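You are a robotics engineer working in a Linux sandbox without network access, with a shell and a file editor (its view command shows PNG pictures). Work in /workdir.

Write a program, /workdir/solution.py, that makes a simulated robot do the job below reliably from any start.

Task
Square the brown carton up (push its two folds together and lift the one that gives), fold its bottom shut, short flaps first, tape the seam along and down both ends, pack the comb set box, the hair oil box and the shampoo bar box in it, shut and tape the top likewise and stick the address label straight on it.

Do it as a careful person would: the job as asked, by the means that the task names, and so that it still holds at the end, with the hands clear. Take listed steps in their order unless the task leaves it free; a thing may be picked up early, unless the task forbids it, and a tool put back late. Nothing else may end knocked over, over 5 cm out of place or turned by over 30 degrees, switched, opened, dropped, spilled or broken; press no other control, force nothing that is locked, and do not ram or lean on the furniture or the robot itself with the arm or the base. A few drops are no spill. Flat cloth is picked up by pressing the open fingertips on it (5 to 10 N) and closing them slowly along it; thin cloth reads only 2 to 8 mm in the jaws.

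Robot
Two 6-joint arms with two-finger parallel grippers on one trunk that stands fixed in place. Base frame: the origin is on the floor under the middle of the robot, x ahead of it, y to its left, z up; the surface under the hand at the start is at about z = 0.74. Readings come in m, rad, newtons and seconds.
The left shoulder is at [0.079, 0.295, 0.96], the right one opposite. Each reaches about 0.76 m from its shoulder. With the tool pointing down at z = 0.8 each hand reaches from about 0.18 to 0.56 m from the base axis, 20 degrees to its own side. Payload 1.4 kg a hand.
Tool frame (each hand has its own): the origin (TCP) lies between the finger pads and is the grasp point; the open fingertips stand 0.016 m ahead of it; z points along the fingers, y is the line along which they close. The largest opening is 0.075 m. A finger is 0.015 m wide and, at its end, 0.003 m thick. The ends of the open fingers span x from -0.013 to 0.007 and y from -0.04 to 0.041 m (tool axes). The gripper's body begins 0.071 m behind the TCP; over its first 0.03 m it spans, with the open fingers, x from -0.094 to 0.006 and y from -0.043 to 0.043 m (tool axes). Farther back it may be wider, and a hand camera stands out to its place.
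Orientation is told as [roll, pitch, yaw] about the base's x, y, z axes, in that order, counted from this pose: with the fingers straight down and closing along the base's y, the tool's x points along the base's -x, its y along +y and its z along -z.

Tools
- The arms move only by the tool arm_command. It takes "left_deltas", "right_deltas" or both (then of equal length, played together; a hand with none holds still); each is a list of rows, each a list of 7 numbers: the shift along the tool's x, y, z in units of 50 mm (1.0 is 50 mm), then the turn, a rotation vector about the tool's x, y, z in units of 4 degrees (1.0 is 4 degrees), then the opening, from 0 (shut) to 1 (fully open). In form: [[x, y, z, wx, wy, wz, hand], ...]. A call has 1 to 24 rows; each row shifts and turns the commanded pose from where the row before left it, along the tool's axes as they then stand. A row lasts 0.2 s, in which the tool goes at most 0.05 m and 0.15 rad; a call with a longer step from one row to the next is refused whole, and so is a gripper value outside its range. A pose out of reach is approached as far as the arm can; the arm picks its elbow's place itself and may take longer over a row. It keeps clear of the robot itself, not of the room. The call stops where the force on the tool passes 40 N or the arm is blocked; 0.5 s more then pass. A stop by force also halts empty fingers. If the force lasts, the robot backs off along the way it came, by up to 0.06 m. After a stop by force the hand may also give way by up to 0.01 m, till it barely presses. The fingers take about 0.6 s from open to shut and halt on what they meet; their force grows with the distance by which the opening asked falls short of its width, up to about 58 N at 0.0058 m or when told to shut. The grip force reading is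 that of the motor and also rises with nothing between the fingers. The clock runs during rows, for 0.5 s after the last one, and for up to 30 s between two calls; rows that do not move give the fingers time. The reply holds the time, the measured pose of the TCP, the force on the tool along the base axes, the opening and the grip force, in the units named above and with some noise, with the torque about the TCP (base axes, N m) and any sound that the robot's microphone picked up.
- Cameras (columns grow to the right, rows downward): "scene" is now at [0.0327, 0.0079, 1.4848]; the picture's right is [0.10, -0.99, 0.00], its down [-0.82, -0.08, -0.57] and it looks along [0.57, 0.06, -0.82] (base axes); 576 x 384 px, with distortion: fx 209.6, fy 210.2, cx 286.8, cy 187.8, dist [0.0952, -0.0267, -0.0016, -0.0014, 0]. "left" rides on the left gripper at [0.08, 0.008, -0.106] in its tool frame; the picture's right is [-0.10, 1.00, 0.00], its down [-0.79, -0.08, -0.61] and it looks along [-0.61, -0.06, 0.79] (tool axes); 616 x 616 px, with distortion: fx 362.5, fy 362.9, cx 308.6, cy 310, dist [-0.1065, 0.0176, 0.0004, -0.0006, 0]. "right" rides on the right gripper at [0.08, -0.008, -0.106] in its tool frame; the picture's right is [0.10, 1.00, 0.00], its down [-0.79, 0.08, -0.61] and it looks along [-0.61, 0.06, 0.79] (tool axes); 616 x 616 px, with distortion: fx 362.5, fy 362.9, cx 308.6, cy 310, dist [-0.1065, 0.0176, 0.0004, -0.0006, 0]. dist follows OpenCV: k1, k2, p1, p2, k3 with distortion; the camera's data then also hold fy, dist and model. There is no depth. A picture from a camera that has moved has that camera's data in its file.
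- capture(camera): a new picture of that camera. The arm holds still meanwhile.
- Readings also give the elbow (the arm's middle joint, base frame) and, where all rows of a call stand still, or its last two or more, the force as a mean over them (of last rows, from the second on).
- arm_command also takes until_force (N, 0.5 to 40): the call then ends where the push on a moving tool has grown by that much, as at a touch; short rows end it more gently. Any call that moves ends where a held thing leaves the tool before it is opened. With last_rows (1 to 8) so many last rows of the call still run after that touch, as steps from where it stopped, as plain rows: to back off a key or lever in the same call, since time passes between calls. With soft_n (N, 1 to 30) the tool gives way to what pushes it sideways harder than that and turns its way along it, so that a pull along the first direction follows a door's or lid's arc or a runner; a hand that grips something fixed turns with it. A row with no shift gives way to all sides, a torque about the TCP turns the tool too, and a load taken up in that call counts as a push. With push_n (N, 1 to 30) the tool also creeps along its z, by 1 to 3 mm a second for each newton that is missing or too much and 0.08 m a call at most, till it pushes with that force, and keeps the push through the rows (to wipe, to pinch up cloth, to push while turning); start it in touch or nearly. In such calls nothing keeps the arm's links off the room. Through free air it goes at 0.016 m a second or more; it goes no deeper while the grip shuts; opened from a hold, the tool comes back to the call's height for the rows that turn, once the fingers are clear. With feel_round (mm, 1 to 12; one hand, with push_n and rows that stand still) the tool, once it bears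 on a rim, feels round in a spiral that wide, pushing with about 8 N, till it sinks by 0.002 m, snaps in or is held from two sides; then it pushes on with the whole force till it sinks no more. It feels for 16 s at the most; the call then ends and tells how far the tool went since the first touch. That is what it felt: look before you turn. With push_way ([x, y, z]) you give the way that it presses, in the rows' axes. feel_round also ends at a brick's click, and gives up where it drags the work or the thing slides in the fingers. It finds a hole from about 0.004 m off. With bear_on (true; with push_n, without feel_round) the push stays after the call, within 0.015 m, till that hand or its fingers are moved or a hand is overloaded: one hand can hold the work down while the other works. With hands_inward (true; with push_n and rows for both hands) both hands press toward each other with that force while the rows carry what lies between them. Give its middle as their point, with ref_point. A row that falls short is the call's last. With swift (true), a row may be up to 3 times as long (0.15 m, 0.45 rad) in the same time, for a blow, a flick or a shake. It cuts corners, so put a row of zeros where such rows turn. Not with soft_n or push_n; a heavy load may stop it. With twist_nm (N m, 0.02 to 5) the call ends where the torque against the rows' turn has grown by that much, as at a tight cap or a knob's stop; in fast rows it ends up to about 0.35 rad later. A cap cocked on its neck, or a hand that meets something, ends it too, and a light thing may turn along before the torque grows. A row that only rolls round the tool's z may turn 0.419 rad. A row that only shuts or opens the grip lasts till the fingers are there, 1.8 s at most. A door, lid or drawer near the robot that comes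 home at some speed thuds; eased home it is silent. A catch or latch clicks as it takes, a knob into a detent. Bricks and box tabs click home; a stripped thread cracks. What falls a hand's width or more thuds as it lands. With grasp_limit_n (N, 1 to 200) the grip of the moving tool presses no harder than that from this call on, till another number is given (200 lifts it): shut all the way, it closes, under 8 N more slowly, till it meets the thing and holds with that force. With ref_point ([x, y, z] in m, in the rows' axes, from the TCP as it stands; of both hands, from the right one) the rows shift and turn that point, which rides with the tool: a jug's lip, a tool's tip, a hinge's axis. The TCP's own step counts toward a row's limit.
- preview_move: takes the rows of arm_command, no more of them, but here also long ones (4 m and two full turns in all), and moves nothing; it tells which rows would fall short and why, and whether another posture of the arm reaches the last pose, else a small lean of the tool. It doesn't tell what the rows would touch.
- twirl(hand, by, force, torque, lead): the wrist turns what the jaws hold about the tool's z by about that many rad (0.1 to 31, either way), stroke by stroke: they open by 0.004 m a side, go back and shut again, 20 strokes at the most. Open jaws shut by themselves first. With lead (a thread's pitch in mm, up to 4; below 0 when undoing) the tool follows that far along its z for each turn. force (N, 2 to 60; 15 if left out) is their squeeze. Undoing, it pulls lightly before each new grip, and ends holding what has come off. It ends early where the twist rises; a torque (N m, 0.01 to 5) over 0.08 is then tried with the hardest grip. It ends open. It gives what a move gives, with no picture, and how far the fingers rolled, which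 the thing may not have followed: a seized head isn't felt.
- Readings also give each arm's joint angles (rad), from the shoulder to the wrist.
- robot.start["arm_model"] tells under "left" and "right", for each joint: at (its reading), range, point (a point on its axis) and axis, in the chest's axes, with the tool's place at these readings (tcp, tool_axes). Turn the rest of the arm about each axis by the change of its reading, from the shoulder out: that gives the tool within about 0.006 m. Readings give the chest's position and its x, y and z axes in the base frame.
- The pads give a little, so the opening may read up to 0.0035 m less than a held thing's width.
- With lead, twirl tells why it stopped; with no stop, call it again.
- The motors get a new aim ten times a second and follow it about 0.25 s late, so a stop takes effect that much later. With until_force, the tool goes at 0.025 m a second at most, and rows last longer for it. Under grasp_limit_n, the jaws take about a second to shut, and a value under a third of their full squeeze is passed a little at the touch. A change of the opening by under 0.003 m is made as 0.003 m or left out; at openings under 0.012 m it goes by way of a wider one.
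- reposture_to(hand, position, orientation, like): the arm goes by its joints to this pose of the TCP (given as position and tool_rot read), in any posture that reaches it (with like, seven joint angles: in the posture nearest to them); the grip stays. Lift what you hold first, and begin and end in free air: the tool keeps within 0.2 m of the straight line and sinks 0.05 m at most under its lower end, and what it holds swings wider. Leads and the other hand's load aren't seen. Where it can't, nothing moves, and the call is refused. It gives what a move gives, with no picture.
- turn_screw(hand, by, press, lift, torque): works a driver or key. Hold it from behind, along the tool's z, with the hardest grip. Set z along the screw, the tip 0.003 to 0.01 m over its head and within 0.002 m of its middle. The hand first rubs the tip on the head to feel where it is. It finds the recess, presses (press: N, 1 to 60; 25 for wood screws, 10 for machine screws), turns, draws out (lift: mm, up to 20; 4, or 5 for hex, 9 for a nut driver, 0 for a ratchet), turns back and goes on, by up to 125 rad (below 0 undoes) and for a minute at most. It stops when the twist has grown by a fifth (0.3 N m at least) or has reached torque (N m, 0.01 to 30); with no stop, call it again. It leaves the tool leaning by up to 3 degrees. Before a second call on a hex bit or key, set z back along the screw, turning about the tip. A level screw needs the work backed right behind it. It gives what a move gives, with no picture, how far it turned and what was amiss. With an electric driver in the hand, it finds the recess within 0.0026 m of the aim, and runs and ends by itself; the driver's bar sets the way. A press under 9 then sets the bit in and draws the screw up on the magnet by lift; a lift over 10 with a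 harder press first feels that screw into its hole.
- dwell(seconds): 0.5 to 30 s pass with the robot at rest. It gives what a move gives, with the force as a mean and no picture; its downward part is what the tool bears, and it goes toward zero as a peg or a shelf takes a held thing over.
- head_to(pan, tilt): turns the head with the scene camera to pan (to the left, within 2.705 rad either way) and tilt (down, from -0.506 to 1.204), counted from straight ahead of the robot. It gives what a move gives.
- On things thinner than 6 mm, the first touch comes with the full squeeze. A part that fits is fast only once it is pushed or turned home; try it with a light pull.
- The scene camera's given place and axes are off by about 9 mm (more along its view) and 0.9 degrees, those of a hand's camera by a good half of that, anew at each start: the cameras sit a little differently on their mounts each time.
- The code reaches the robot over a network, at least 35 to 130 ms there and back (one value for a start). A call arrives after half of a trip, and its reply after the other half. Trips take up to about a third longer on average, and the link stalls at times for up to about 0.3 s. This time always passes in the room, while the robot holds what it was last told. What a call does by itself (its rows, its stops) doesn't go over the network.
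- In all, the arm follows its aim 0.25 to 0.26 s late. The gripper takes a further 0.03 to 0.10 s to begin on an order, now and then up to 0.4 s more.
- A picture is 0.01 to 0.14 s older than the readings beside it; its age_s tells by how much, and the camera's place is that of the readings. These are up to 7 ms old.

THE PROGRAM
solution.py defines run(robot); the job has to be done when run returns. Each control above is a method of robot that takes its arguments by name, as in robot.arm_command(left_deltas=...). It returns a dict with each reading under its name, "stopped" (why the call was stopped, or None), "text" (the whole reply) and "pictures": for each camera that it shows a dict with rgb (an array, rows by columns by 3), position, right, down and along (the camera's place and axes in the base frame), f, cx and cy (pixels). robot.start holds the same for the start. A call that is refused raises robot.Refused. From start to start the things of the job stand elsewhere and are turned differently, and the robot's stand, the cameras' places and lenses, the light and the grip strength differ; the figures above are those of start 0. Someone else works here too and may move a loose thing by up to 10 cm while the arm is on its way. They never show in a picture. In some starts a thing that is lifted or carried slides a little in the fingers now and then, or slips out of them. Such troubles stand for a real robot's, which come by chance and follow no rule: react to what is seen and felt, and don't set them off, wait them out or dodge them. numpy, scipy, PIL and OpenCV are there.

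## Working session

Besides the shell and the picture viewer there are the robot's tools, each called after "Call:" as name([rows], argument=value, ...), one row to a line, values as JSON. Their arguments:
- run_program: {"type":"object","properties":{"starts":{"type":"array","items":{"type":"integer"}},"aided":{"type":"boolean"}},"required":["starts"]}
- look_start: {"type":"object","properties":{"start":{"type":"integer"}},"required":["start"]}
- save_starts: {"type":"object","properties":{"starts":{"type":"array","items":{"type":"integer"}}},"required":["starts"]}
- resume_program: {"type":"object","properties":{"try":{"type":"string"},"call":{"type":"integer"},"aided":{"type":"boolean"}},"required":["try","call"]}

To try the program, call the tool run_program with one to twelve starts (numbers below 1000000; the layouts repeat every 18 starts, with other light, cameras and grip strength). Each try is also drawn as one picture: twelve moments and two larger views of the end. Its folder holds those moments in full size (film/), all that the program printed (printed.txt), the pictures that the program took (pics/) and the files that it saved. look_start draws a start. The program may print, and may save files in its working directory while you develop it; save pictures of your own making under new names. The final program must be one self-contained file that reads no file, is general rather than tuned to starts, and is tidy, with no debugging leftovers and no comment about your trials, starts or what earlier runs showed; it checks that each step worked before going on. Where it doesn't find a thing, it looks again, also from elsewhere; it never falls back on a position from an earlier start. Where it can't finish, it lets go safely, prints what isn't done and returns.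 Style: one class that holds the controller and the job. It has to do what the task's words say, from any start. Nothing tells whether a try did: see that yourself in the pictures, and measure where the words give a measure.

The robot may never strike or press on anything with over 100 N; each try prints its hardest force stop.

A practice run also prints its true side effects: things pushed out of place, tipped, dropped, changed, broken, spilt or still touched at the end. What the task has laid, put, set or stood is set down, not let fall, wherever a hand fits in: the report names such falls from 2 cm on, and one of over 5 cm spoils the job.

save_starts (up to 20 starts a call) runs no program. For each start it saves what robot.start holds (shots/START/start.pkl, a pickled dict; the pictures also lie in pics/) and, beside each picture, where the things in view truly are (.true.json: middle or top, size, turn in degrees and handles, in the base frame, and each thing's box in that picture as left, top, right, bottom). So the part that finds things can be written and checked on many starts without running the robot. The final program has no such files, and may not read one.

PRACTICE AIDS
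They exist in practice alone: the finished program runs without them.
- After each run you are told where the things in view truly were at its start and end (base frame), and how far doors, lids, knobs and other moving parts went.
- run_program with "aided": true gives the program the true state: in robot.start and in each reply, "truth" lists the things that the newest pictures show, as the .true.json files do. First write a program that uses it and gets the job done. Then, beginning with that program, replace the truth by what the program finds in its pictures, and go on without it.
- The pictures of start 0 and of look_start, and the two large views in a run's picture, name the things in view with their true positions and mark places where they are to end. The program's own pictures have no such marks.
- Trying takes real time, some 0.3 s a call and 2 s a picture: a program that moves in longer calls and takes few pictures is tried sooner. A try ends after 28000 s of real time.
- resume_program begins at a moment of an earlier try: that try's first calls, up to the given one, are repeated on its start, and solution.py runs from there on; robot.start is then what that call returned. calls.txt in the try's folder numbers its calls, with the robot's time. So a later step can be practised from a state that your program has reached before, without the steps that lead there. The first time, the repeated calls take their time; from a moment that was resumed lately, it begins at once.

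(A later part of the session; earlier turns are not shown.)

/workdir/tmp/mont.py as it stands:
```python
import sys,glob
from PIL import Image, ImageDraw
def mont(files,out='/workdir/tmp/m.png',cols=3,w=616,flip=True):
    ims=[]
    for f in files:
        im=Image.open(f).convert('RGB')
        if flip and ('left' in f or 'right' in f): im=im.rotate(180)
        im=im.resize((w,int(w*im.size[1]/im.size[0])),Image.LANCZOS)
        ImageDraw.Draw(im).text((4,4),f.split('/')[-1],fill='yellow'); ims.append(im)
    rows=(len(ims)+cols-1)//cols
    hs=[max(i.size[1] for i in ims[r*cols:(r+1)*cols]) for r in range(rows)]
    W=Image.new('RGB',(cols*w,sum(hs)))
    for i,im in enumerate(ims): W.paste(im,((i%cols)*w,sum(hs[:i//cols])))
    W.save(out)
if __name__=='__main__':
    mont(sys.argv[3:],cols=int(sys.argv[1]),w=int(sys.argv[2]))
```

View /workdir/tmp/m.png

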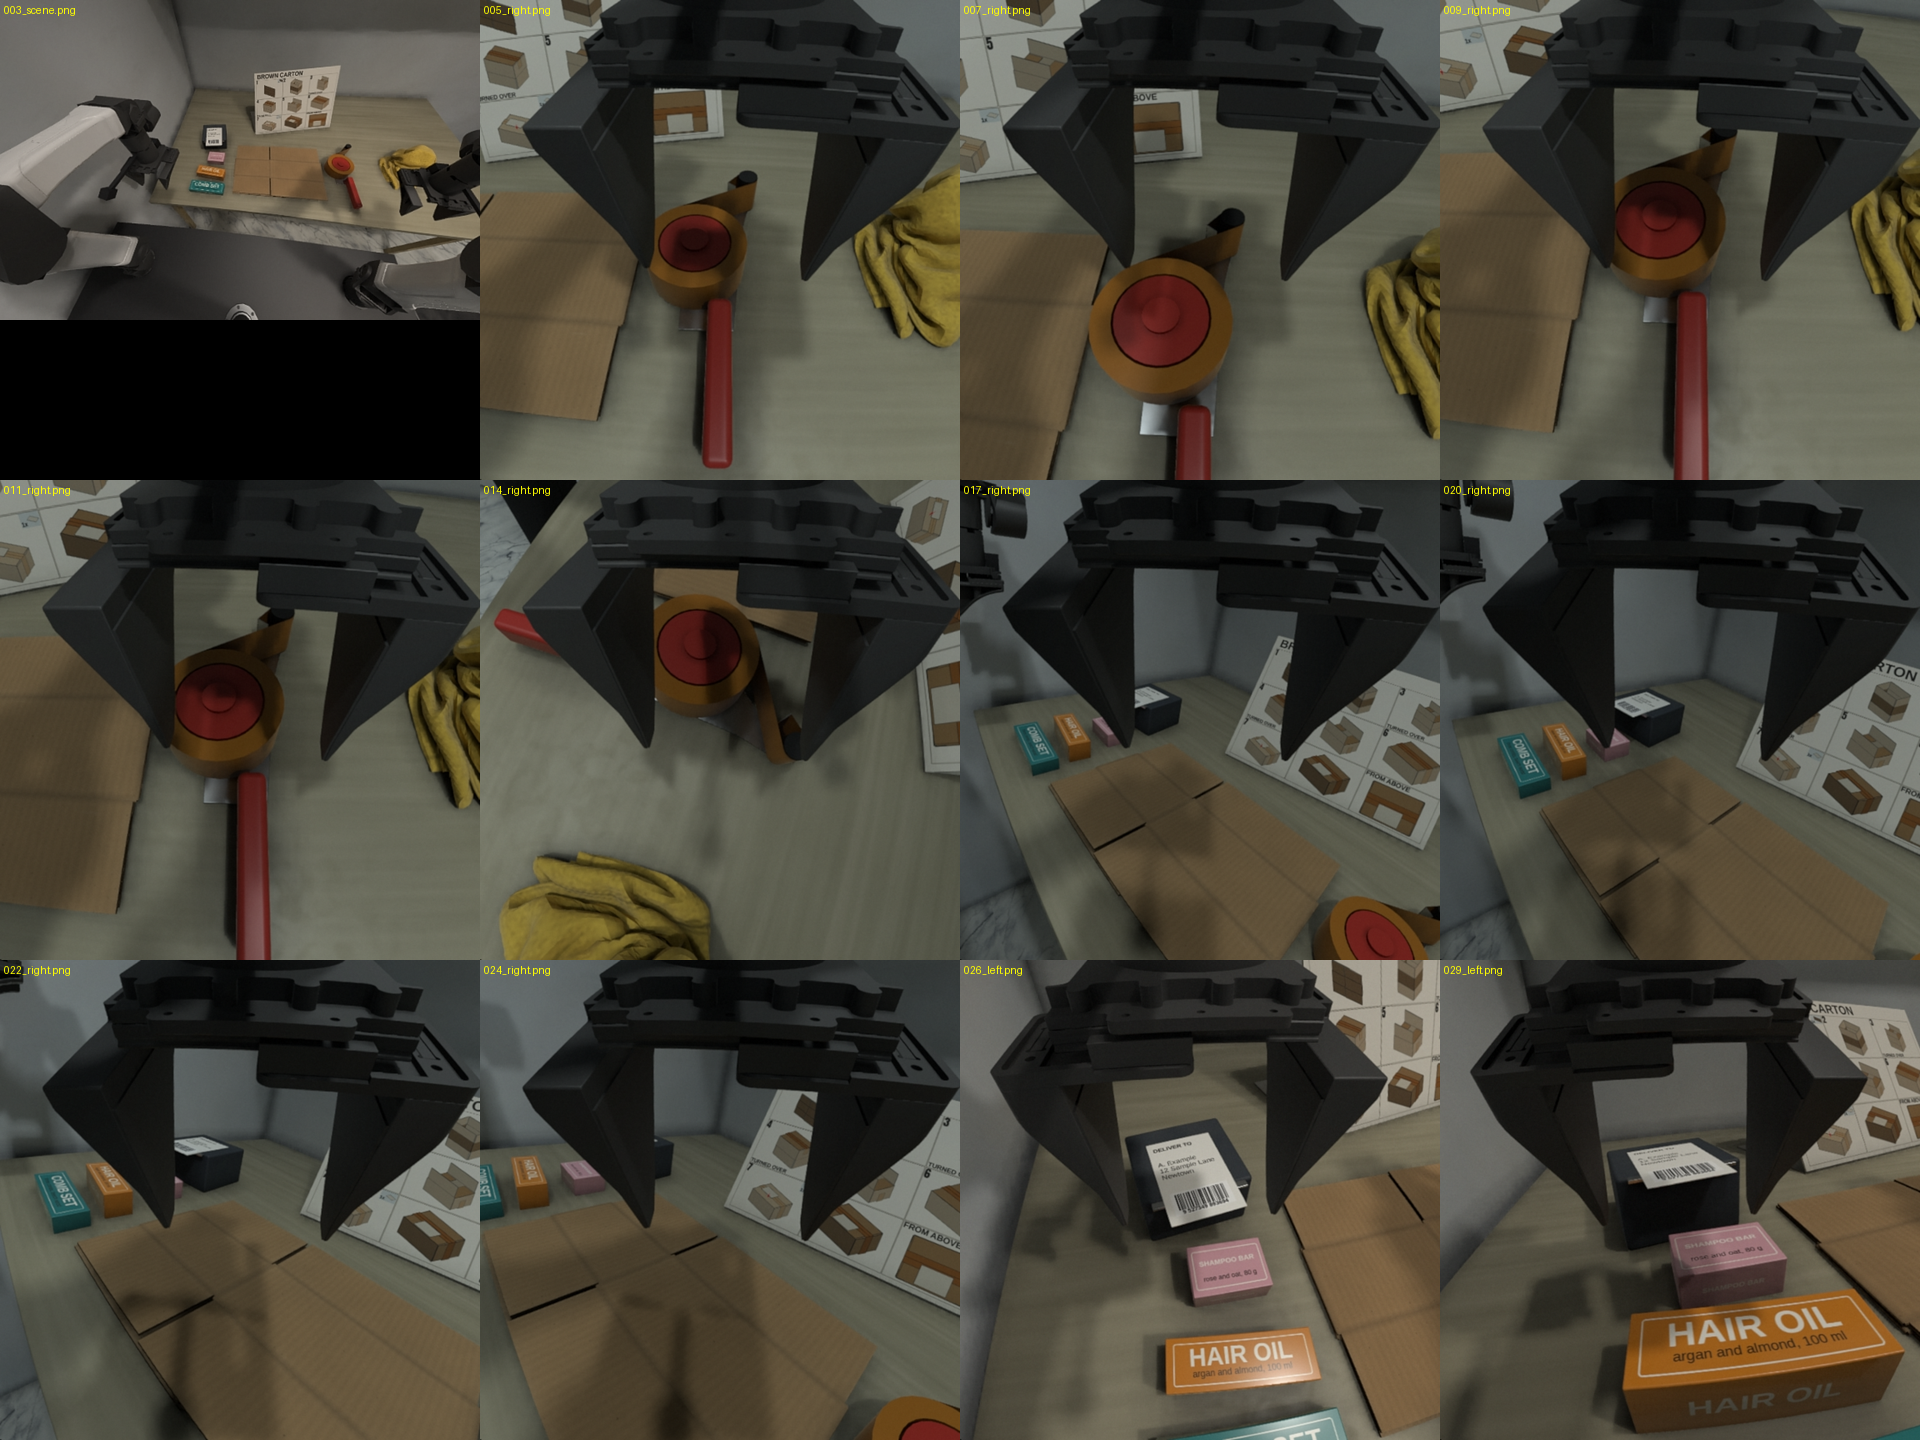

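```bash
mkdir -p /workdir/src /workdir/exp; cd /workdir; cat > src/00_head.py <<'E'
"""Square up, fold, tape, pack and label a brown carton with two arms."""
import numpy as np
import cv2
from scipy.optimize import least_squares
from scipy.spatial.transform import Rotation

HANDS = ("left", "right")
SIDE = {"left": 1.0, "right": -1.0}
TOOL_DOWN = np.diag([-1.0, 1.0, -1.0])
X, Y, Z = np.eye(3)
JOINT_LOW = np.array([-2.583, -1.536, 0.035, -1.536, 0.035, -2.059])
JOINT_HIGH = np.array([3.019, 2.059, 3.054, 1.536, 3.107, 2.059])
FULL_OPENING = 0.075


def unit(v):
    v = np.asarray(v, float)
    return v / np.linalg.norm(v)


def rot(axis, degrees):
    return Rotation.from_rotvec(unit(axis) * np.radians(degrees)).as_matrix()


def pose(position=(0, 0, 0), rotation=np.eye(3)):
    frame = np.eye(4)
    frame[:3, :3] = rotation
    frame[:3, 3] = position
    return frame


def inverse(frame):
    return pose(-frame[:3, :3].T @ frame[:3, 3], frame[:3, :3].T)


def apply(frame, points):
    return np.asarray(points, float) @ frame[:3, :3].T + frame[:3, 3]


def shifted(frame, shift):
    return pose(frame[:3, 3] + np.asarray(shift, float), frame[:3, :3])


def turn_between(a, b):
    """Rotation vector, in the axes of frame a, that turns it into frame b."""
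    return Rotation.from_matrix(a[:3, :3].T @ b[:3, :3]).as_rotvec()


def blend(a, b, t):
    turn = Rotation.from_rotvec(turn_between(a, b) * t).as_matrix()
    return pose(a[:3, 3] + t * (b[:3, 3] - a[:3, 3]), a[:3, :3] @ turn)


def tool_axes(fingers, camera_side):
    """Tool rotation with z along `fingers` and x (the camera's side) towards `camera_side`."""
    z = unit(fingers)
    x = unit(np.asarray(camera_side, float) - z * np.dot(z, camera_side))
    return np.column_stack([x, np.cross(z, x), z])


def down(yaw=0.0, lean=0.0):
    """Fingers down, turned by yaw, their tips leaning away from the camera's side by lean (degrees)."""
    return rot(Z, yaw) @ rot(Y, -lean) @ TOOL_DOWN


class Failed(Exception):
    """A step of the job could not be done."""


class CartonPacker:
E
cat > src/10_motion.py <<'E'
    def __init__(self, robot):
        self.robot = robot
        self.state = robot.start
        self.aim = {h: self.tool(h) for h in HANDS}
        self.opening = {h: min(1.0, self.state[h + "_gripper_width"] / FULL_OPENING) for h in HANDS}
        self.chest = np.array(self.state["chest position"], float)

    # ------------------------------------------------------------------ kinematics

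    def tool(self, hand):
        turn = Rotation.from_euler("xyz", self.state[hand + "_tool_rot"]).as_matrix()
        return pose(self.state[hand + "_position"], turn @ TOOL_DOWN)

    def force(self, hand):
        return np.array(self.state[hand + "_contact_force"], float)

    def joints_for(self, hand, frame):
        """Joint angles for a tool pose and their least distance from a limit (negative: out of reach)."""
        side = SIDE[hand]
        wrist = apply(frame, (-0.044, 0, -0.1663)) - self.chest - (0.06, 0.3 * side, 0)
        azimuth = np.arctan2(wrist[1], wrist[0])
        c, s = np.cos(azimuth), np.sin(azimuth)
        m = np.array([[c, s, 0], [-s, c, 0], [0, 0, 1]]) @ frame[:3, :3] @ TOOL_DOWN
        pitch = np.pi + np.arctan2(m[0, 2], m[2, 2])
        if pitch > 1.7 * np.pi:
            pitch -= 2 * np.pi
        sway = -np.arcsin(np.clip(m[1, 2], -1, 1))
        roll = np.arctan2(m[1, 0], m[1, 1])
        out = np.hypot(wrist[0], wrist[1]) - 0.02 - 0.074 * np.sin(pitch)
        up = wrist[2] - 0.074 * np.cos(pitch)
        upper, fore = 0.264, 0.2523
        cosine = (out ** 2 + up ** 2 - upper ** 2 - fore ** 2) / (2 * upper * fore)
        bend = np.arccos(np.clip(cosine, -1, 1))
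        shoulder = np.arctan2(out, up) - np.arctan2(fore * np.sin(bend), upper + fore * np.cos(bend))
        elbow = bend + 0.2402
        q = np.array([-side * azimuth, shoulder, elbow, pitch - shoulder - elbow, np.pi / 2 + side * sway, side * roll])
        margin = min(np.min(q - JOINT_LOW), np.min(JOINT_HIGH - q), 4 * (0.985 - cosine))
        return q, margin

    def reach(self, hand, frames):
        return min(self.joints_for(hand, f)[1] for f in frames)

    # ------------------------------------------------------------------ motion

    def call(self, name, **arguments):
        reply = getattr(self.robot, name)(**arguments)
        if "time_s" in reply:
            self.state = reply
        return reply

    def move(self, left=None, right=None, speed=1.0, **options):
        """Lead the hands through poses; an entry is a pose, an opening in m, or a pair of both."""
        paths = {h: p if isinstance(p, list) else [p] for h, p in zip(HANDS, (left, right)) if p is not None}
        rows = {h: [] for h in paths}
        at = {h: (self.aim[h], self.opening[h]) for h in paths}
        for i in range(max(map(len, paths.values()))):
            goals, count = {}, 1
            for h, path in paths.items():
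                entry = path[min(i, len(path) - 1)]
                if not isinstance(entry, tuple):
                    entry = (entry, None) if isinstance(entry, np.ndarray) else (at[h][0], entry)
                opening = at[h][1] if entry[1] is None else np.clip(entry[1] / FULL_OPENING, 0, 1)
                goals[h] = (entry[0], opening)
                distance = np.linalg.norm(entry[0][:3, 3] - at[h][0][:3, 3])
                angle = np.linalg.norm(turn_between(at[h][0], entry[0]))
                count = max(count, int(np.ceil(max(distance / 0.045, angle / 0.14) / speed - 1e-6)))
            for h in paths:
                rows[h] += [(blend(at[h][0], goals[h][0], (k + 1) / count), goals[h][1]) for k in range(count)]
            at = goals
        return self.play(rows, **options)

    def play(self, rows, **options):
        """Send rows of (pose, opening); returns why the motion was stopped, or None."""
        for first in range(0, len(next(iter(rows.values()))), 24):
            deltas = {}
            for h, listed in rows.items():
                deltas[h + "_deltas"] = []
                for frame, opening in listed[first:first + 24]:
                    shift = apply(inverse(self.aim[h]), frame[:3, 3]) / 0.05
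                    turn = np.degrees(turn_between(self.aim[h], frame)) / 4
                    deltas[h + "_deltas"].append([float(v) for v in (*shift, *turn, opening)])
                    self.aim[h], self.opening[h] = frame, opening
            stopped = self.call("arm_command", **deltas, **options)["stopped"]
            if stopped:
                for h in rows:
                    self.aim[h] = self.tool(h)
                return stopped
        return None

E
cat > dev.py <<'E'
# development wrapper: logging, resume state
import pickle, time, os, sys
np.set_printoptions(precision=4, suppress=True, linewidth=200)
class Dev(CartonPacker):
    verbose=True
    def __init__(s, robot):
        s.n=0; s.log=[]
        super().__init__(robot)
    def call(s,name,**k):
        t=time.time()
        r=super().call(name,**k); s.n+=1
        s.log.append((s.n,name,k,{a:b for a,b in r.items() if a not in('pictures',)},{h:s.aim[h].copy() for h in HANDS}))
        if 'truth' in r and r['truth']: s.truth={x['name']:x for x in r['truth']}
        if s.verbose and name=='arm_command':
            for h in HANDS:
                if h+'_deltas' in k:
                    T=s.tool(h)
                    print(f"#{s.n} {h[0]} t={r['time_s']} aim",s.aim[h][:3,3].round(3),'err',((T[:3,3]-s.aim[h][:3,3])*1000).round(1),np.degrees(T[:3,:3]@turn_between(s.aim[h],T)).round(1),'F',r[h+'_contact_force'],'w',r[h+'_gripper_width'],r[h+'_grasp_force'],r['stopped'] or '')
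            for l in r['text'].split('\n'):
                if not any(l.startswith(p) for p in('time_s','left_','right_','chest','head pan','left joints allow','right joints allow')): print('   TEXT',l)
        return r
    def play(s,rows,**o):
        for h,l in rows.items():
            m=[s.joints_for(h,f)[1] for f,_ in l]
            if min(m)<0:
                i=int(np.argmin(m)); print('!!! UNREACHABLE',h,'row',i,'of',len(m),round(min(m),3),l[i][0][:3,3],s.joints_for(h,l[i][0])[0].round(2))
                if getattr(s,'strict',True): raise Failed('unreachable')
        return super().play(rows,**o)
    def cap(s,c):
        r=s.call('capture',camera=c); return r['pictures'][c]
    def tell(s,*names,cam='scene'):
        if cam: s.cap(cam)
        out=[]
        for n,t in getattr(s,'truth',{}).items():
            if 'now' in t: out.append(f"{n.replace('brown carton ','').replace(' flap','')}={t['now']:.0f}")
            elif n=='brown carton' or any(k in n for k in names): out.append(f"{n} {t.get('centre')} yaw {t.get('yaw')} tilt {t.get('tilt')}")
        print(f'   #{s.n} TRUTH','; '.join(sorted(out)))
    def mark(s,name):
        d={k:v for k,v in s.__dict__.items() if k not in('robot','log','state')}
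        pickle.dump(d,open(f'mark_{name}.pkl','wb')); print(f'=== MARK {name} at call {s.n}')
    def load(s,path):
        s.__dict__.update(pickle.load(open(path,'rb')))
    def done(s):
        pickle.dump(s.log,open('log.pkl','wb'))
def run(robot):
    c=Dev(robot)
    try: experiment(c)
    finally: c.done()
E
cat > build.sh <<'E'
#!/bin/bash
# usage: build.sh exp/file.py  -> solution.py for development
cd /workdir
cat src/[0-8]*.py > lib.py
cat lib.py dev.py $1 > solution.py
python3 -c "import ast;ast.parse(open('solution.py').read())"
E
chmod +x build.sh
cat > exp/e1.py <<'E'
def experiment(c):
    for h in HANDS: print(c.joints_for(h,c.tool(h)), c.state[h+'_joint angles'])
    c.move(left=pose((.25,.28,.98),down()), right=pose((.45,-.2,.98),down(0,30)))
    for p,R in [((.68,-.16,.98),down(10,45)),((.68,-.28,.98),down(0,45)),((.66,-.15,.87),down(10,35)),((.66,-.28,.87),down(0,35))]:
        c.move(right=pose(p,R)); c.cap('right')
    c.move(right=pose((.6,-.35,.92),down(0,30)))
    c.move(right=pose((.62,-.42,.84),down(0,15))); c.cap('right')
    c.move(right=pose((.62,-.44,.83),down(70,20))); c.cap('right')
    c.move(right=pose((.56,-.42,.84),down(100,20))); c.cap('right')
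    c.move(right=pose((.55,-.42,.9),down(0,20)))
    c.move(right=pose((.62,-.39,.83),down(-70,15))); c.cap('right')
    c.move(right=pose((.5,-.39,.86),down(-80,15))); c.cap('right')
    c.move(right=pose((.4,-.3,.95),down(0,15)))
    c.move(right=pose((.35,-.1,.95),down(0,0)),left=pose((.35,.12,.98),down(-80,60))); c.cap('left')
    c.move(right=pose((.35,-.1,.95),down(90,0))); c.cap('left')
    c.move(right=[0.,0.,0.]); c.cap('left'); c.cap('right'); c.cap('scene')
    c.move(right=pose((.35,-.1,.95),down(0,0)),left=pose((.25,.28,.98),down()))
    # contact semantics on the table
    c.move(right=pose((.32,-.33,.8),down(0,0)))
    c.move(right=pose((.32,-.33,.735),down(0,0)),speed=.3)
    c.move(right=[0.]*3)
    c.move(right=pose((.32,-.33,.78),down(0,0)),speed=.5)
    c.move(right=pose((.32,-.33,.735),down(0,0)),speed=.3,until_force=5)
    c.move(right=[0.]*3)
    c.move(right=pose((.32,-.33,.8),down(0,0)),speed=.5)
E
./build.sh exp/e1.py
cat > tmp/fake.py <<'E'
# dry run of solution.py against a kinematic dummy, to catch unreachable poses and typos
import sys,pickle,runpy,numpy as np,os
from scipy.spatial.transform import Rotation as Ro
os.makedirs('/tmp/fake',exist_ok=True); os.chdir('/tmp/fake')
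class Fake:
    Refused=Exception
    def __init__(s,n):
        s.start=pickle.load(open(f'/workdir/shots/{n}/start.pkl','rb')); s.st=dict(s.start); s.st['text']='time_s'
    def arm_command(s,**k):
        s.st=dict(s.st)
        for h in('left','right'):
            R0=np.diag([-1.,1,-1]);p=np.array(s.st[h+'_position']);R=Ro.from_euler('xyz',s.st[h+'_tool_rot']).as_matrix()@R0
            for r in k.get(h+'_deltas',[]):
                p=p+R@np.array(r[:3])*.05; R=R@Ro.from_rotvec(np.radians(np.array(r[3:6])*4)).as_matrix(); s.st[h+'_gripper_width']=r[6]*.075
            s.st[h+'_position']=list(p); s.st[h+'_tool_rot']=list(Ro.from_matrix(R@R0).as_euler('xyz'))
        return s.st
    def capture(s,camera): return dict(stopped=None,text='',pictures={camera:s.start['pictures'][camera]})
    def __getattr__(s,n): return lambda **k:s.st
g=runpy.run_path('/workdir/solution.py'); g['Dev'].verbose=False; g['Dev'].strict=False
g['run'](Fake(int(sys.argv[1]) if len(sys.argv)>1 else 0))
E
python3 tmp/fake.py
```

```text
(array([0.2387, 0.1711, 1.6273, 1.3424, 1.5679, 0.2407]), np.float64(0.19361000046893317)) [0.237, 0.171, 0.0, 1.627, 1.342, 1.567, 0.239]
(array([0.7805, 0.316 , 1.4501, 1.3727, 1.5736, 0.7805]), np.float64(0.16327145645583063)) [0.78, 0.318, 0.0, 1.449, 1.375, 1.573, 0.78]
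!!! UNREACHABLE right row 5 of 6 -0.355 [ 0.68 -0.16  0.98] [0.23 1.14 0.24 0.98 1.61 0.04]
!!! UNREACHABLE right row 0 of 3 -0.138 [ 0.68 -0.2   0.98] [0.17 1.13 0.24 0.99 1.61 0.04]
!!! UNREACHABLE right row 2 of 3 -1.062 [ 0.62 -0.42  0.84] [-0.21  1.34  0.24  1.3   1.52 -0.2 ]
!!! UNREACHABLE right row 8 of 9 -1.666 [ 0.62 -0.44  0.83] [-0.27  1.37  0.24  1.51  1.22 -1.49]
!!! UNREACHABLE right row 0 of 4 -1.345 [ 0.605  -0.435   0.8325] [-0.27  1.36  0.24  1.56  1.22 -1.63]
!!! UNREACHABLE right row 0 of 13 -0.249 [ 0.5592 -0.42    0.8446] [-0.26  1.32  0.24  1.69  1.24 -1.89]
!!! UNREACHABLE right row 8 of 9 -1.129 [ 0.62 -0.39  0.83] [-0.16  1.36  0.24  1.41  1.8   1.05]
```

```bash
cd /workdir; python3 - <<'E'
s=open('exp/e1.py').read()
s=s.replace("((.68,-.16,.98),down(10,45)),((.68,-.28,.98),down(0,45))","((.66,-.16,.98),down(10,55)),((.66,-.28,.98),down(0,55))").replace("((.66,-.15,.87),down(10,35)),((.66,-.28,.87),down(0,35))","((.64,-.15,.87),down(10,42)),((.64,-.28,.87),down(0,42))")
s=s.replace("(.62,-.42,.84),down(0,15)","(.6,-.42,.84),down(0,28)").replace("pose((.62,-.44,.83),down(70,20))","pose((.59,-.43,.83),rot(Y,-35)@down(70,10))").replace("pose((.56,-.42,.84),down(100,20))","pose((.52,-.42,.84),rot(Y,-20)@down(90,10))").replace("pose((.62,-.39,.83),down(-70,15))","pose((.59,-.39,.83),rot(Y,-35)@down(-70,10))").replace("pose((.5,-.39,.86),down(-80,15))","pose((.5,-.39,.86),rot(Y,-15)@down(-80,15))")
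open('exp/e1.py','w').write(s)
E
./build.sh exp/e1.py; python3 tmp/fake.py
```

```text
(array([0.2387, 0.1711, 1.6273, 1.3424, 1.5679, 0.2407]), np.float64(0.19361000046893317)) [0.237, 0.171, 0.0, 1.627, 1.342, 1.567, 0.239]
(array([0.7805, 0.316 , 1.4501, 1.3727, 1.5736, 0.7805]), np.float64(0.16327145645583063)) [0.78, 0.318, 0.0, 1.449, 1.375, 1.573, 0.78]
```

Call:
run_program(starts=[0], aided=true)

```text
start 0: the program ran to its end; ended at 44 s after 38 calls; force stops 0; side effects: none; picture: runs/004_start0/film.png
truly, at the start (base frame, m): brown carton middle [0.486, -0.035, 0.742], turned -89.0 degrees; comb set box middle [0.358, 0.193, 0.753], turned -91.0 degrees; brown carton inside top [0.441, -0.036, 0.828], turned -89.0 degrees; hair oil box middle [0.429, 0.188, 0.76], turned -95.0 degrees; shampoo bar box middle [0.516, 0.18, 0.756], turned -90.0 degrees; address label middle [0.606, 0.202, 0.815], turned -81.0 degrees; brown carton left bottom flap middle [0.395, -0.002, 0.749], turned to 0.0 degrees (shut 90.0, open 0.0); brown carton front bottom flap middle [0.392, -0.037, 0.742], turned to 0.0 degrees (shut 90.0, open 0.0); brown carton back bottom flap middle [0.396, -0.207, 0.752], turned to 0.0 degrees (shut 90.0, open 0.0); brown carton left wall middle [0.485, 0.0, 0.749], turned to 2.0 degrees (shut 90.0, open 0.0); brown carton back wall middle [0.489, -0.205, 0.752], turned to 178.0 degrees (shut 90.0, open 0.0); label feeder middle [0.632, 0.206, 0.777], turned -81.0 degrees; brown carton left top flap middle [0.575, 0.002, 0.749], turned to 0.0 degrees (shut 90.0, open 0.0); brown carton front top flap middle [0.58, -0.033, 0.742], turned to 0.0 degrees (shut 90.0, open 0.0); brown carton back top flap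 middle [0.583, -0.203, 0.752], turned to 0.0 degrees (shut 90.0, open 0.0)
truly, at the end (base frame, m): comb set box middle [0.358, 0.193, 0.753], turned -91.0 degrees; brown carton inside top [0.441, -0.036, 0.828], turned -89.0 degrees; hair oil box middle [0.429, 0.188, 0.76], turned -95.0 degrees; shampoo bar box middle [0.516, 0.18, 0.756], turned -90.0 degrees; address label middle [0.606, 0.202, 0.815], turned -81.0 degrees; brown carton right bottom flap middle [0.4, -0.242, 0.745], turned to -0.0 degrees (shut 90.0, open 0.0); brown carton back bottom flap middle [0.396, -0.207, 0.752], turned to 0.0 degrees (shut 90.0, open 0.0); red tape gun middle [0.483, -0.405, 0.769], turned 2.0 degrees; brown carton back wall middle [0.489, -0.205, 0.752], turned to 178.0 degrees (shut 90.0, open 0.0); brown carton back top flap middle [0.583, -0.203, 0.752], turned to 0.0 degrees (shut 90.0, open 0.0); brown carton front bottom flap middle [0.392, -0.037, 0.742], turned to 0.0 degrees (shut 90.0, open 0.0); brown carton left bottom flap middle [0.395, -0.002, 0.749], turned to 0.0 degrees (shut 90.0, open 0.0); brown carton left wall middle [0.485, 0.0, 0.749], turned to 2.0 degrees (shut 90.0, open 0.0); brown carton front top flap middle [0.58, -0.033, 0.742], turned to 0.0 degrees (shut 90.0, open 0.0); brown carton left top flap middle [0.575, 0.002, 0.749], turned to 0.0 degrees (shut 90.0, open 0.0); yellow t-shirt middle [0.553, -0.685, 0.775], its own corners (two of the hem, then the upper outer ends) [[0.473, -0.679, 0.742], [0.552, -0.66, 0.741], [0.57, -0.783, 0.741], [0.493, -0.612, 0.743]], the middle of its top edge [0.646, -0.737, 0.742], 18% lying open
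truly, parts that move: brown carton left bottom flap turns from 90 (shut) to 0 (open) degrees: 0 at the start, 0 to 0 on the way, 0 at the end; brown carton front bottom flap turns from 90 (shut) to 0 (open) degrees: 0 at the start, 0 to 0 on the way, 0 at the end; brown carton back bottom flap turns from 90 (shut) to 0 (open) degrees: 0 at the start, 0 to 0 on the way, 0 at the end; brown carton left wall turns from 90 (shut) to 0 (open) degrees: 2 at the start, 2 to 2 on the way, 2 at the end; brown carton back wall turns from 90 (shut) to 0 (open) degrees: 178 at the start, 178 to 178 on the way, 178 at the end; brown carton left top flap turns from 90 (shut) to 0 (open) degrees: 0 at the start, 0 to 0 on the way, 0 at the end; brown carton front top flap turns from 90 (shut) to 0 (open) degrees: 0 at the start, 0 to 0 on the way, 0 at the end; brown carton back top flap turns from 90 (shut) to 0 (open) degrees: 0 at the start, 0 to 0 on the way, 0 at the end
0.3 -0.1 -0.5] F [-7.8, 1.7, -3.5] w 0.075 0.0 
#11 r t=9.6 aim [ 0.6  -0.42  0.84] err [ 2.9 -1.1  9.3] [-0.4 -0.7 -0.1] F [4.9, -0.7, 1.8] w 0.075 0.0 
#13 r t=12.0 aim [ 0.59 -0.43  0.83] err [ 3.4  3.7 -0.1] [ 0.3 -0.3  0.2] F [6.0, -0.1, -1.1] w 0.075 0.0 
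#15 r t=13.4 aim [ 0.52 -0.42  0.84] err [ 1.6  1.5 -4.5] [ 0.6 -0.1  0. ] F [6.0, -1.2, -0.7] w 0.075 0.0 
#17 r t=16.4 aim [ 0.55 -0.42  0.9 ] err [-0.2  2.7  3.6] [ 0.2 -0.6  0.8] F [-8.9, 3.0, -2.3] w 0.075 0.0 
#18 r t=19.0 aim [ 0.59 -0.39  0.83] err [ 0.1 -1.  -1.6] [0.4 0.2 0.3] F [4.4, -2.1, -0.2] w 0.075 0.0 
#20 r t=20.2 aim [ 0.5  -0.39  0.86] err [-1.6 -0.7 -9.1] [0.5 0.9 0.1] F [2.2, -0.6, -2.1] w 0.075 0.0 
#22 r t=23.0 aim [ 0.4  -0.3   0.95] err [-0.3 -1.  -3.9] [ 0.   0.6 -0.6] F [2.2, -0.5, -0.8] w 0.075 0.1 
#23 l t=26.4 aim [0.35 0.12 0.98] err [0.1 2.2 0.6] [0.4 0.  0.6] F [2.6, 1.7, 0.9] w 0.075 0.0 
#23 r t=26.4 aim [ 0.35 -0.1   0.95] err [-0.3 -1.9  0.7] [ 0.2 -0.5  0.3] F [-3.8, -1.8, -1.3] w 0.075 0.1 
#25 r t=29.4 aim [ 0.35 -0.1   0.95] err [ 0.2  0.1 -2.8] [-0.3  0.3 -0.4] F [3.0, 2.0, 1.0] w 0.075 0.1 
#27 r t=31.0 aim [ 0.35 -0.1   0.95] err [ 0.  -0.3 -2.6] [-0.3  0.3 -0.3] F [1.7, 2.7, 0.2] w 0.0 39.2 
#31 l t=34.4 aim [0.25 0.28 0.98] err [-1.9 -0.8 -0.9] [-0.4 -0.1 -0.7] F [-2.9, -0.6, -2.1] w 0.075 0.1 
#31 r t=34.4 aim [ 0.35 -0.1   0.95] err [-1.4  1.5 -2.6] [-0.3  0.5  0.8] F [3.4, 2.3, 1.4] w 0.0 39.4 
#32 r t=36.3 aim [ 0.32 -0.33  0.8 ] err [ 3.1 -0.7  3.4] [-0.4 -0.7 -0.1] F [1.5, 0.3, 0.4] w 0.0 38.9 
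#33 r t=37.9 aim [ 0.32  -0.33   0.735] err [ 3.8 -0.8 20. ] [-0.4 -0.5 -0. ] F [-3.4, 1.2, 19.4] w 0.0 39.1 
#34 r t=39.0 aim [ 0.32  -0.33   0.735] err [ 3.7 -0.9 20. ] [-0.4 -0.5 -0. ] F [-3.4, 0.7, 18.5] w 0.0 39.5 
#35 r t=40.0 aim [ 0.32 -0.33  0.78] err [-4.5  0.3 -4.3] [-0.2  0.9  0. ] F [-0.3, 0.0, -1.4] w 0.0 39.0 
#36 r t=42.0 aim [ 0.32  -0.33   0.735] err [ 2.  -0.5 20.9] [-0.4 -0.2 -0. ] F [0.8, -0.1, 1.1] w 0.0 39.5 stopped in row 4 (right hand): the force on the tool changed by as much as was asked; the commanded pose now lies on the row's line, as far along as the tool got
   TEXT stopped in row 4 (right hand): the force on the tool changed by as much as was asked; the commanded pose now lies on the row's line, as far along as the tool got
#37 r t=43.2 aim [ 0.322 -0.33   0.756] err [0. 0. 0.] [0. 0. 0.] F [0.1, -0.1, -0.1] w 0.0 39.0 
#38 r t=44.2 aim [ 0.32 -0.33  0.8 ] err [-3.   0.2 -4.4] [ 0.1  0.6 -0. ] F [0.2, 0.3, -1.9] w 0.0 39.2
```

```bash
cd /workdir; python3 tmp/mont.py 3 616 $(ls runs/004_start0/pics/*.png | tail -n +4 | head -9); cp tmp/m.png tmp/m1.png;  python3 tmp/mont.py 3 616 $(ls runs/004_start0/pics/*.png | tail -n +13)
```

```text
(no output)
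```

View /workdir/tmp/m1.png

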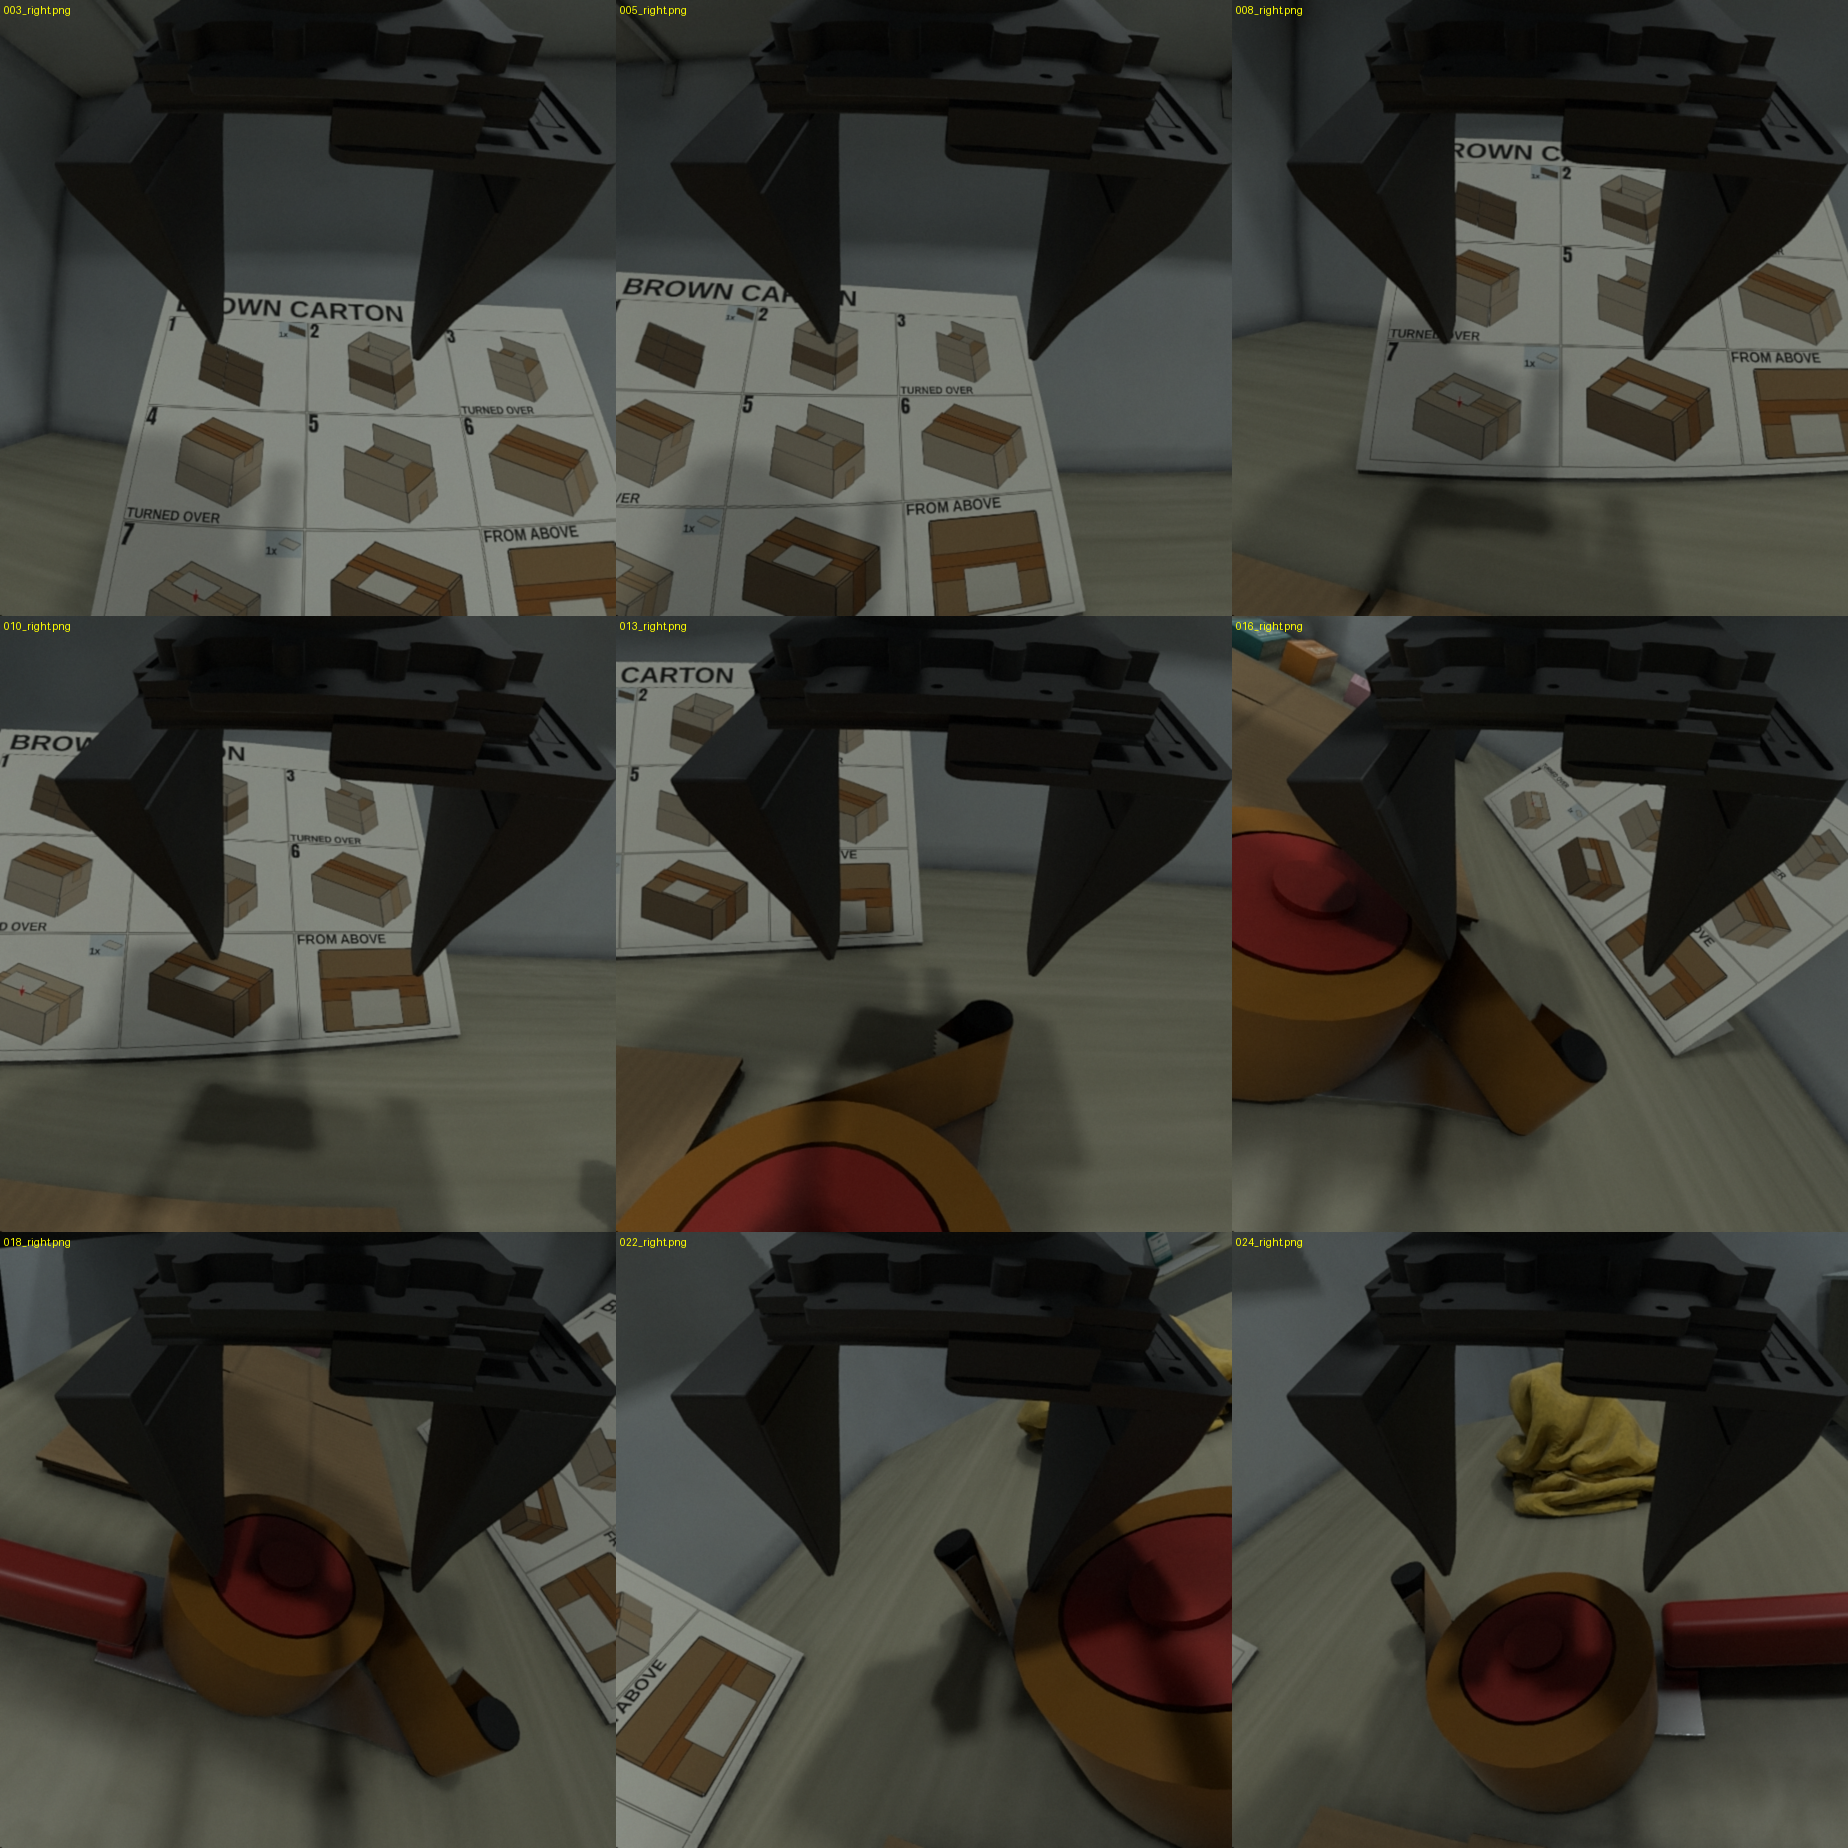

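View /workdir/tmp/m.png

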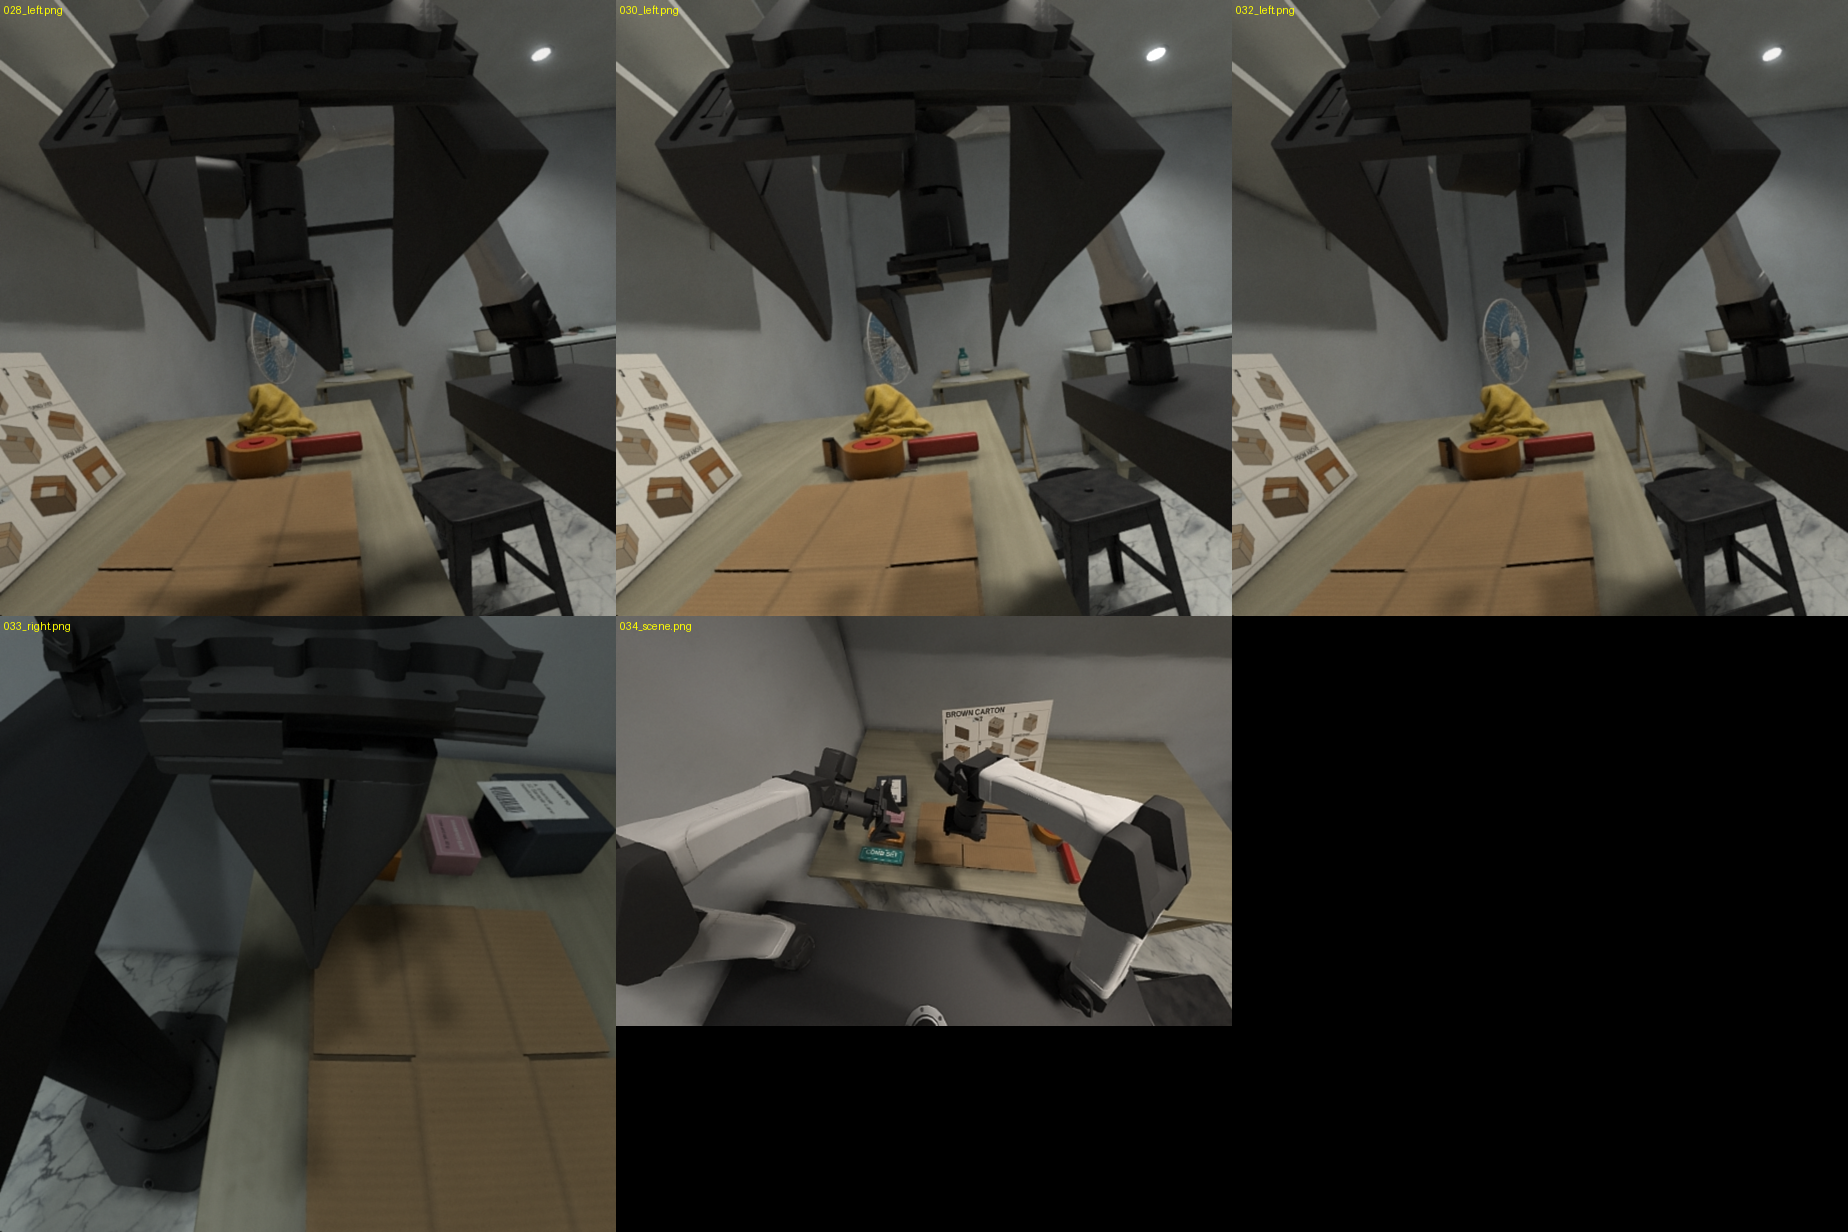

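```bash
cd /workdir; cat >> src/00_head.py <<'E'
E
python3 - <<'E'
s=open('/workdir/src/00_head.py').read()
s=s.replace('''class Failed(''','''def tip_at(point, rotation):
    """Tool pose that puts the fingertips at a point."""
    return pose(np.asarray(point, float) - rotation @ (-0.002, 0, 0.016), rotation)


class Failed(''')
open('/workdir/src/00_head.py','w').write(s)
E
cat > exp/e2.py <<'E'
def experiment(c):
    C=pose((.486,-.035,.74),rot(Z,1))
    def L(y,z,out,x=-.035): return C@tip_at((x,y,z),rot(X,-out)@down(0,30))
    def R(y,z,out,x=-.035): return C@tip_at((x,y,z),rot(X,out)@down(0,30))
    c.move(left=(L(.133,.12,15),0),right=(R(-.302,.12,20),0))
    c.move(left=L(.133,.03,15),right=R(-.302,.03,20))
    c.cap('left');c.cap('right')
    c.move(left=L(.133,-.004,15),right=R(-.302,-.003,20),speed=.3)
    c.tell()
    c.move(left=L(.115,-.004,20),right=R(-.285,.002,25),speed=.2)
    c.tell()
    c.move(left=L(.10,-.004,25),right=R(-.275,.015,30),speed=.2)
    c.tell();c.cap('right')
    for a in (15,30,45,60,75,90):
        r=.165 if a<20 else .15
        c.move(left=L(.10,-.002,30),right=R(-.12-.012-r*np.cos(np.radians(a)),r*np.sin(np.radians(a)),35),speed=.4)
        c.tell()
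    c.mark('sq')
    c.move(left=L(.15,.02,30),right=R(-.2,.15,35),speed=.4)
    c.tell()
    c.call('dwell',seconds=5);c.tell()
E
./build.sh exp/e2.py; python3 tmp/fake.py | grep -v TRUTH
```

```text
=== MARK sq at call 23
```

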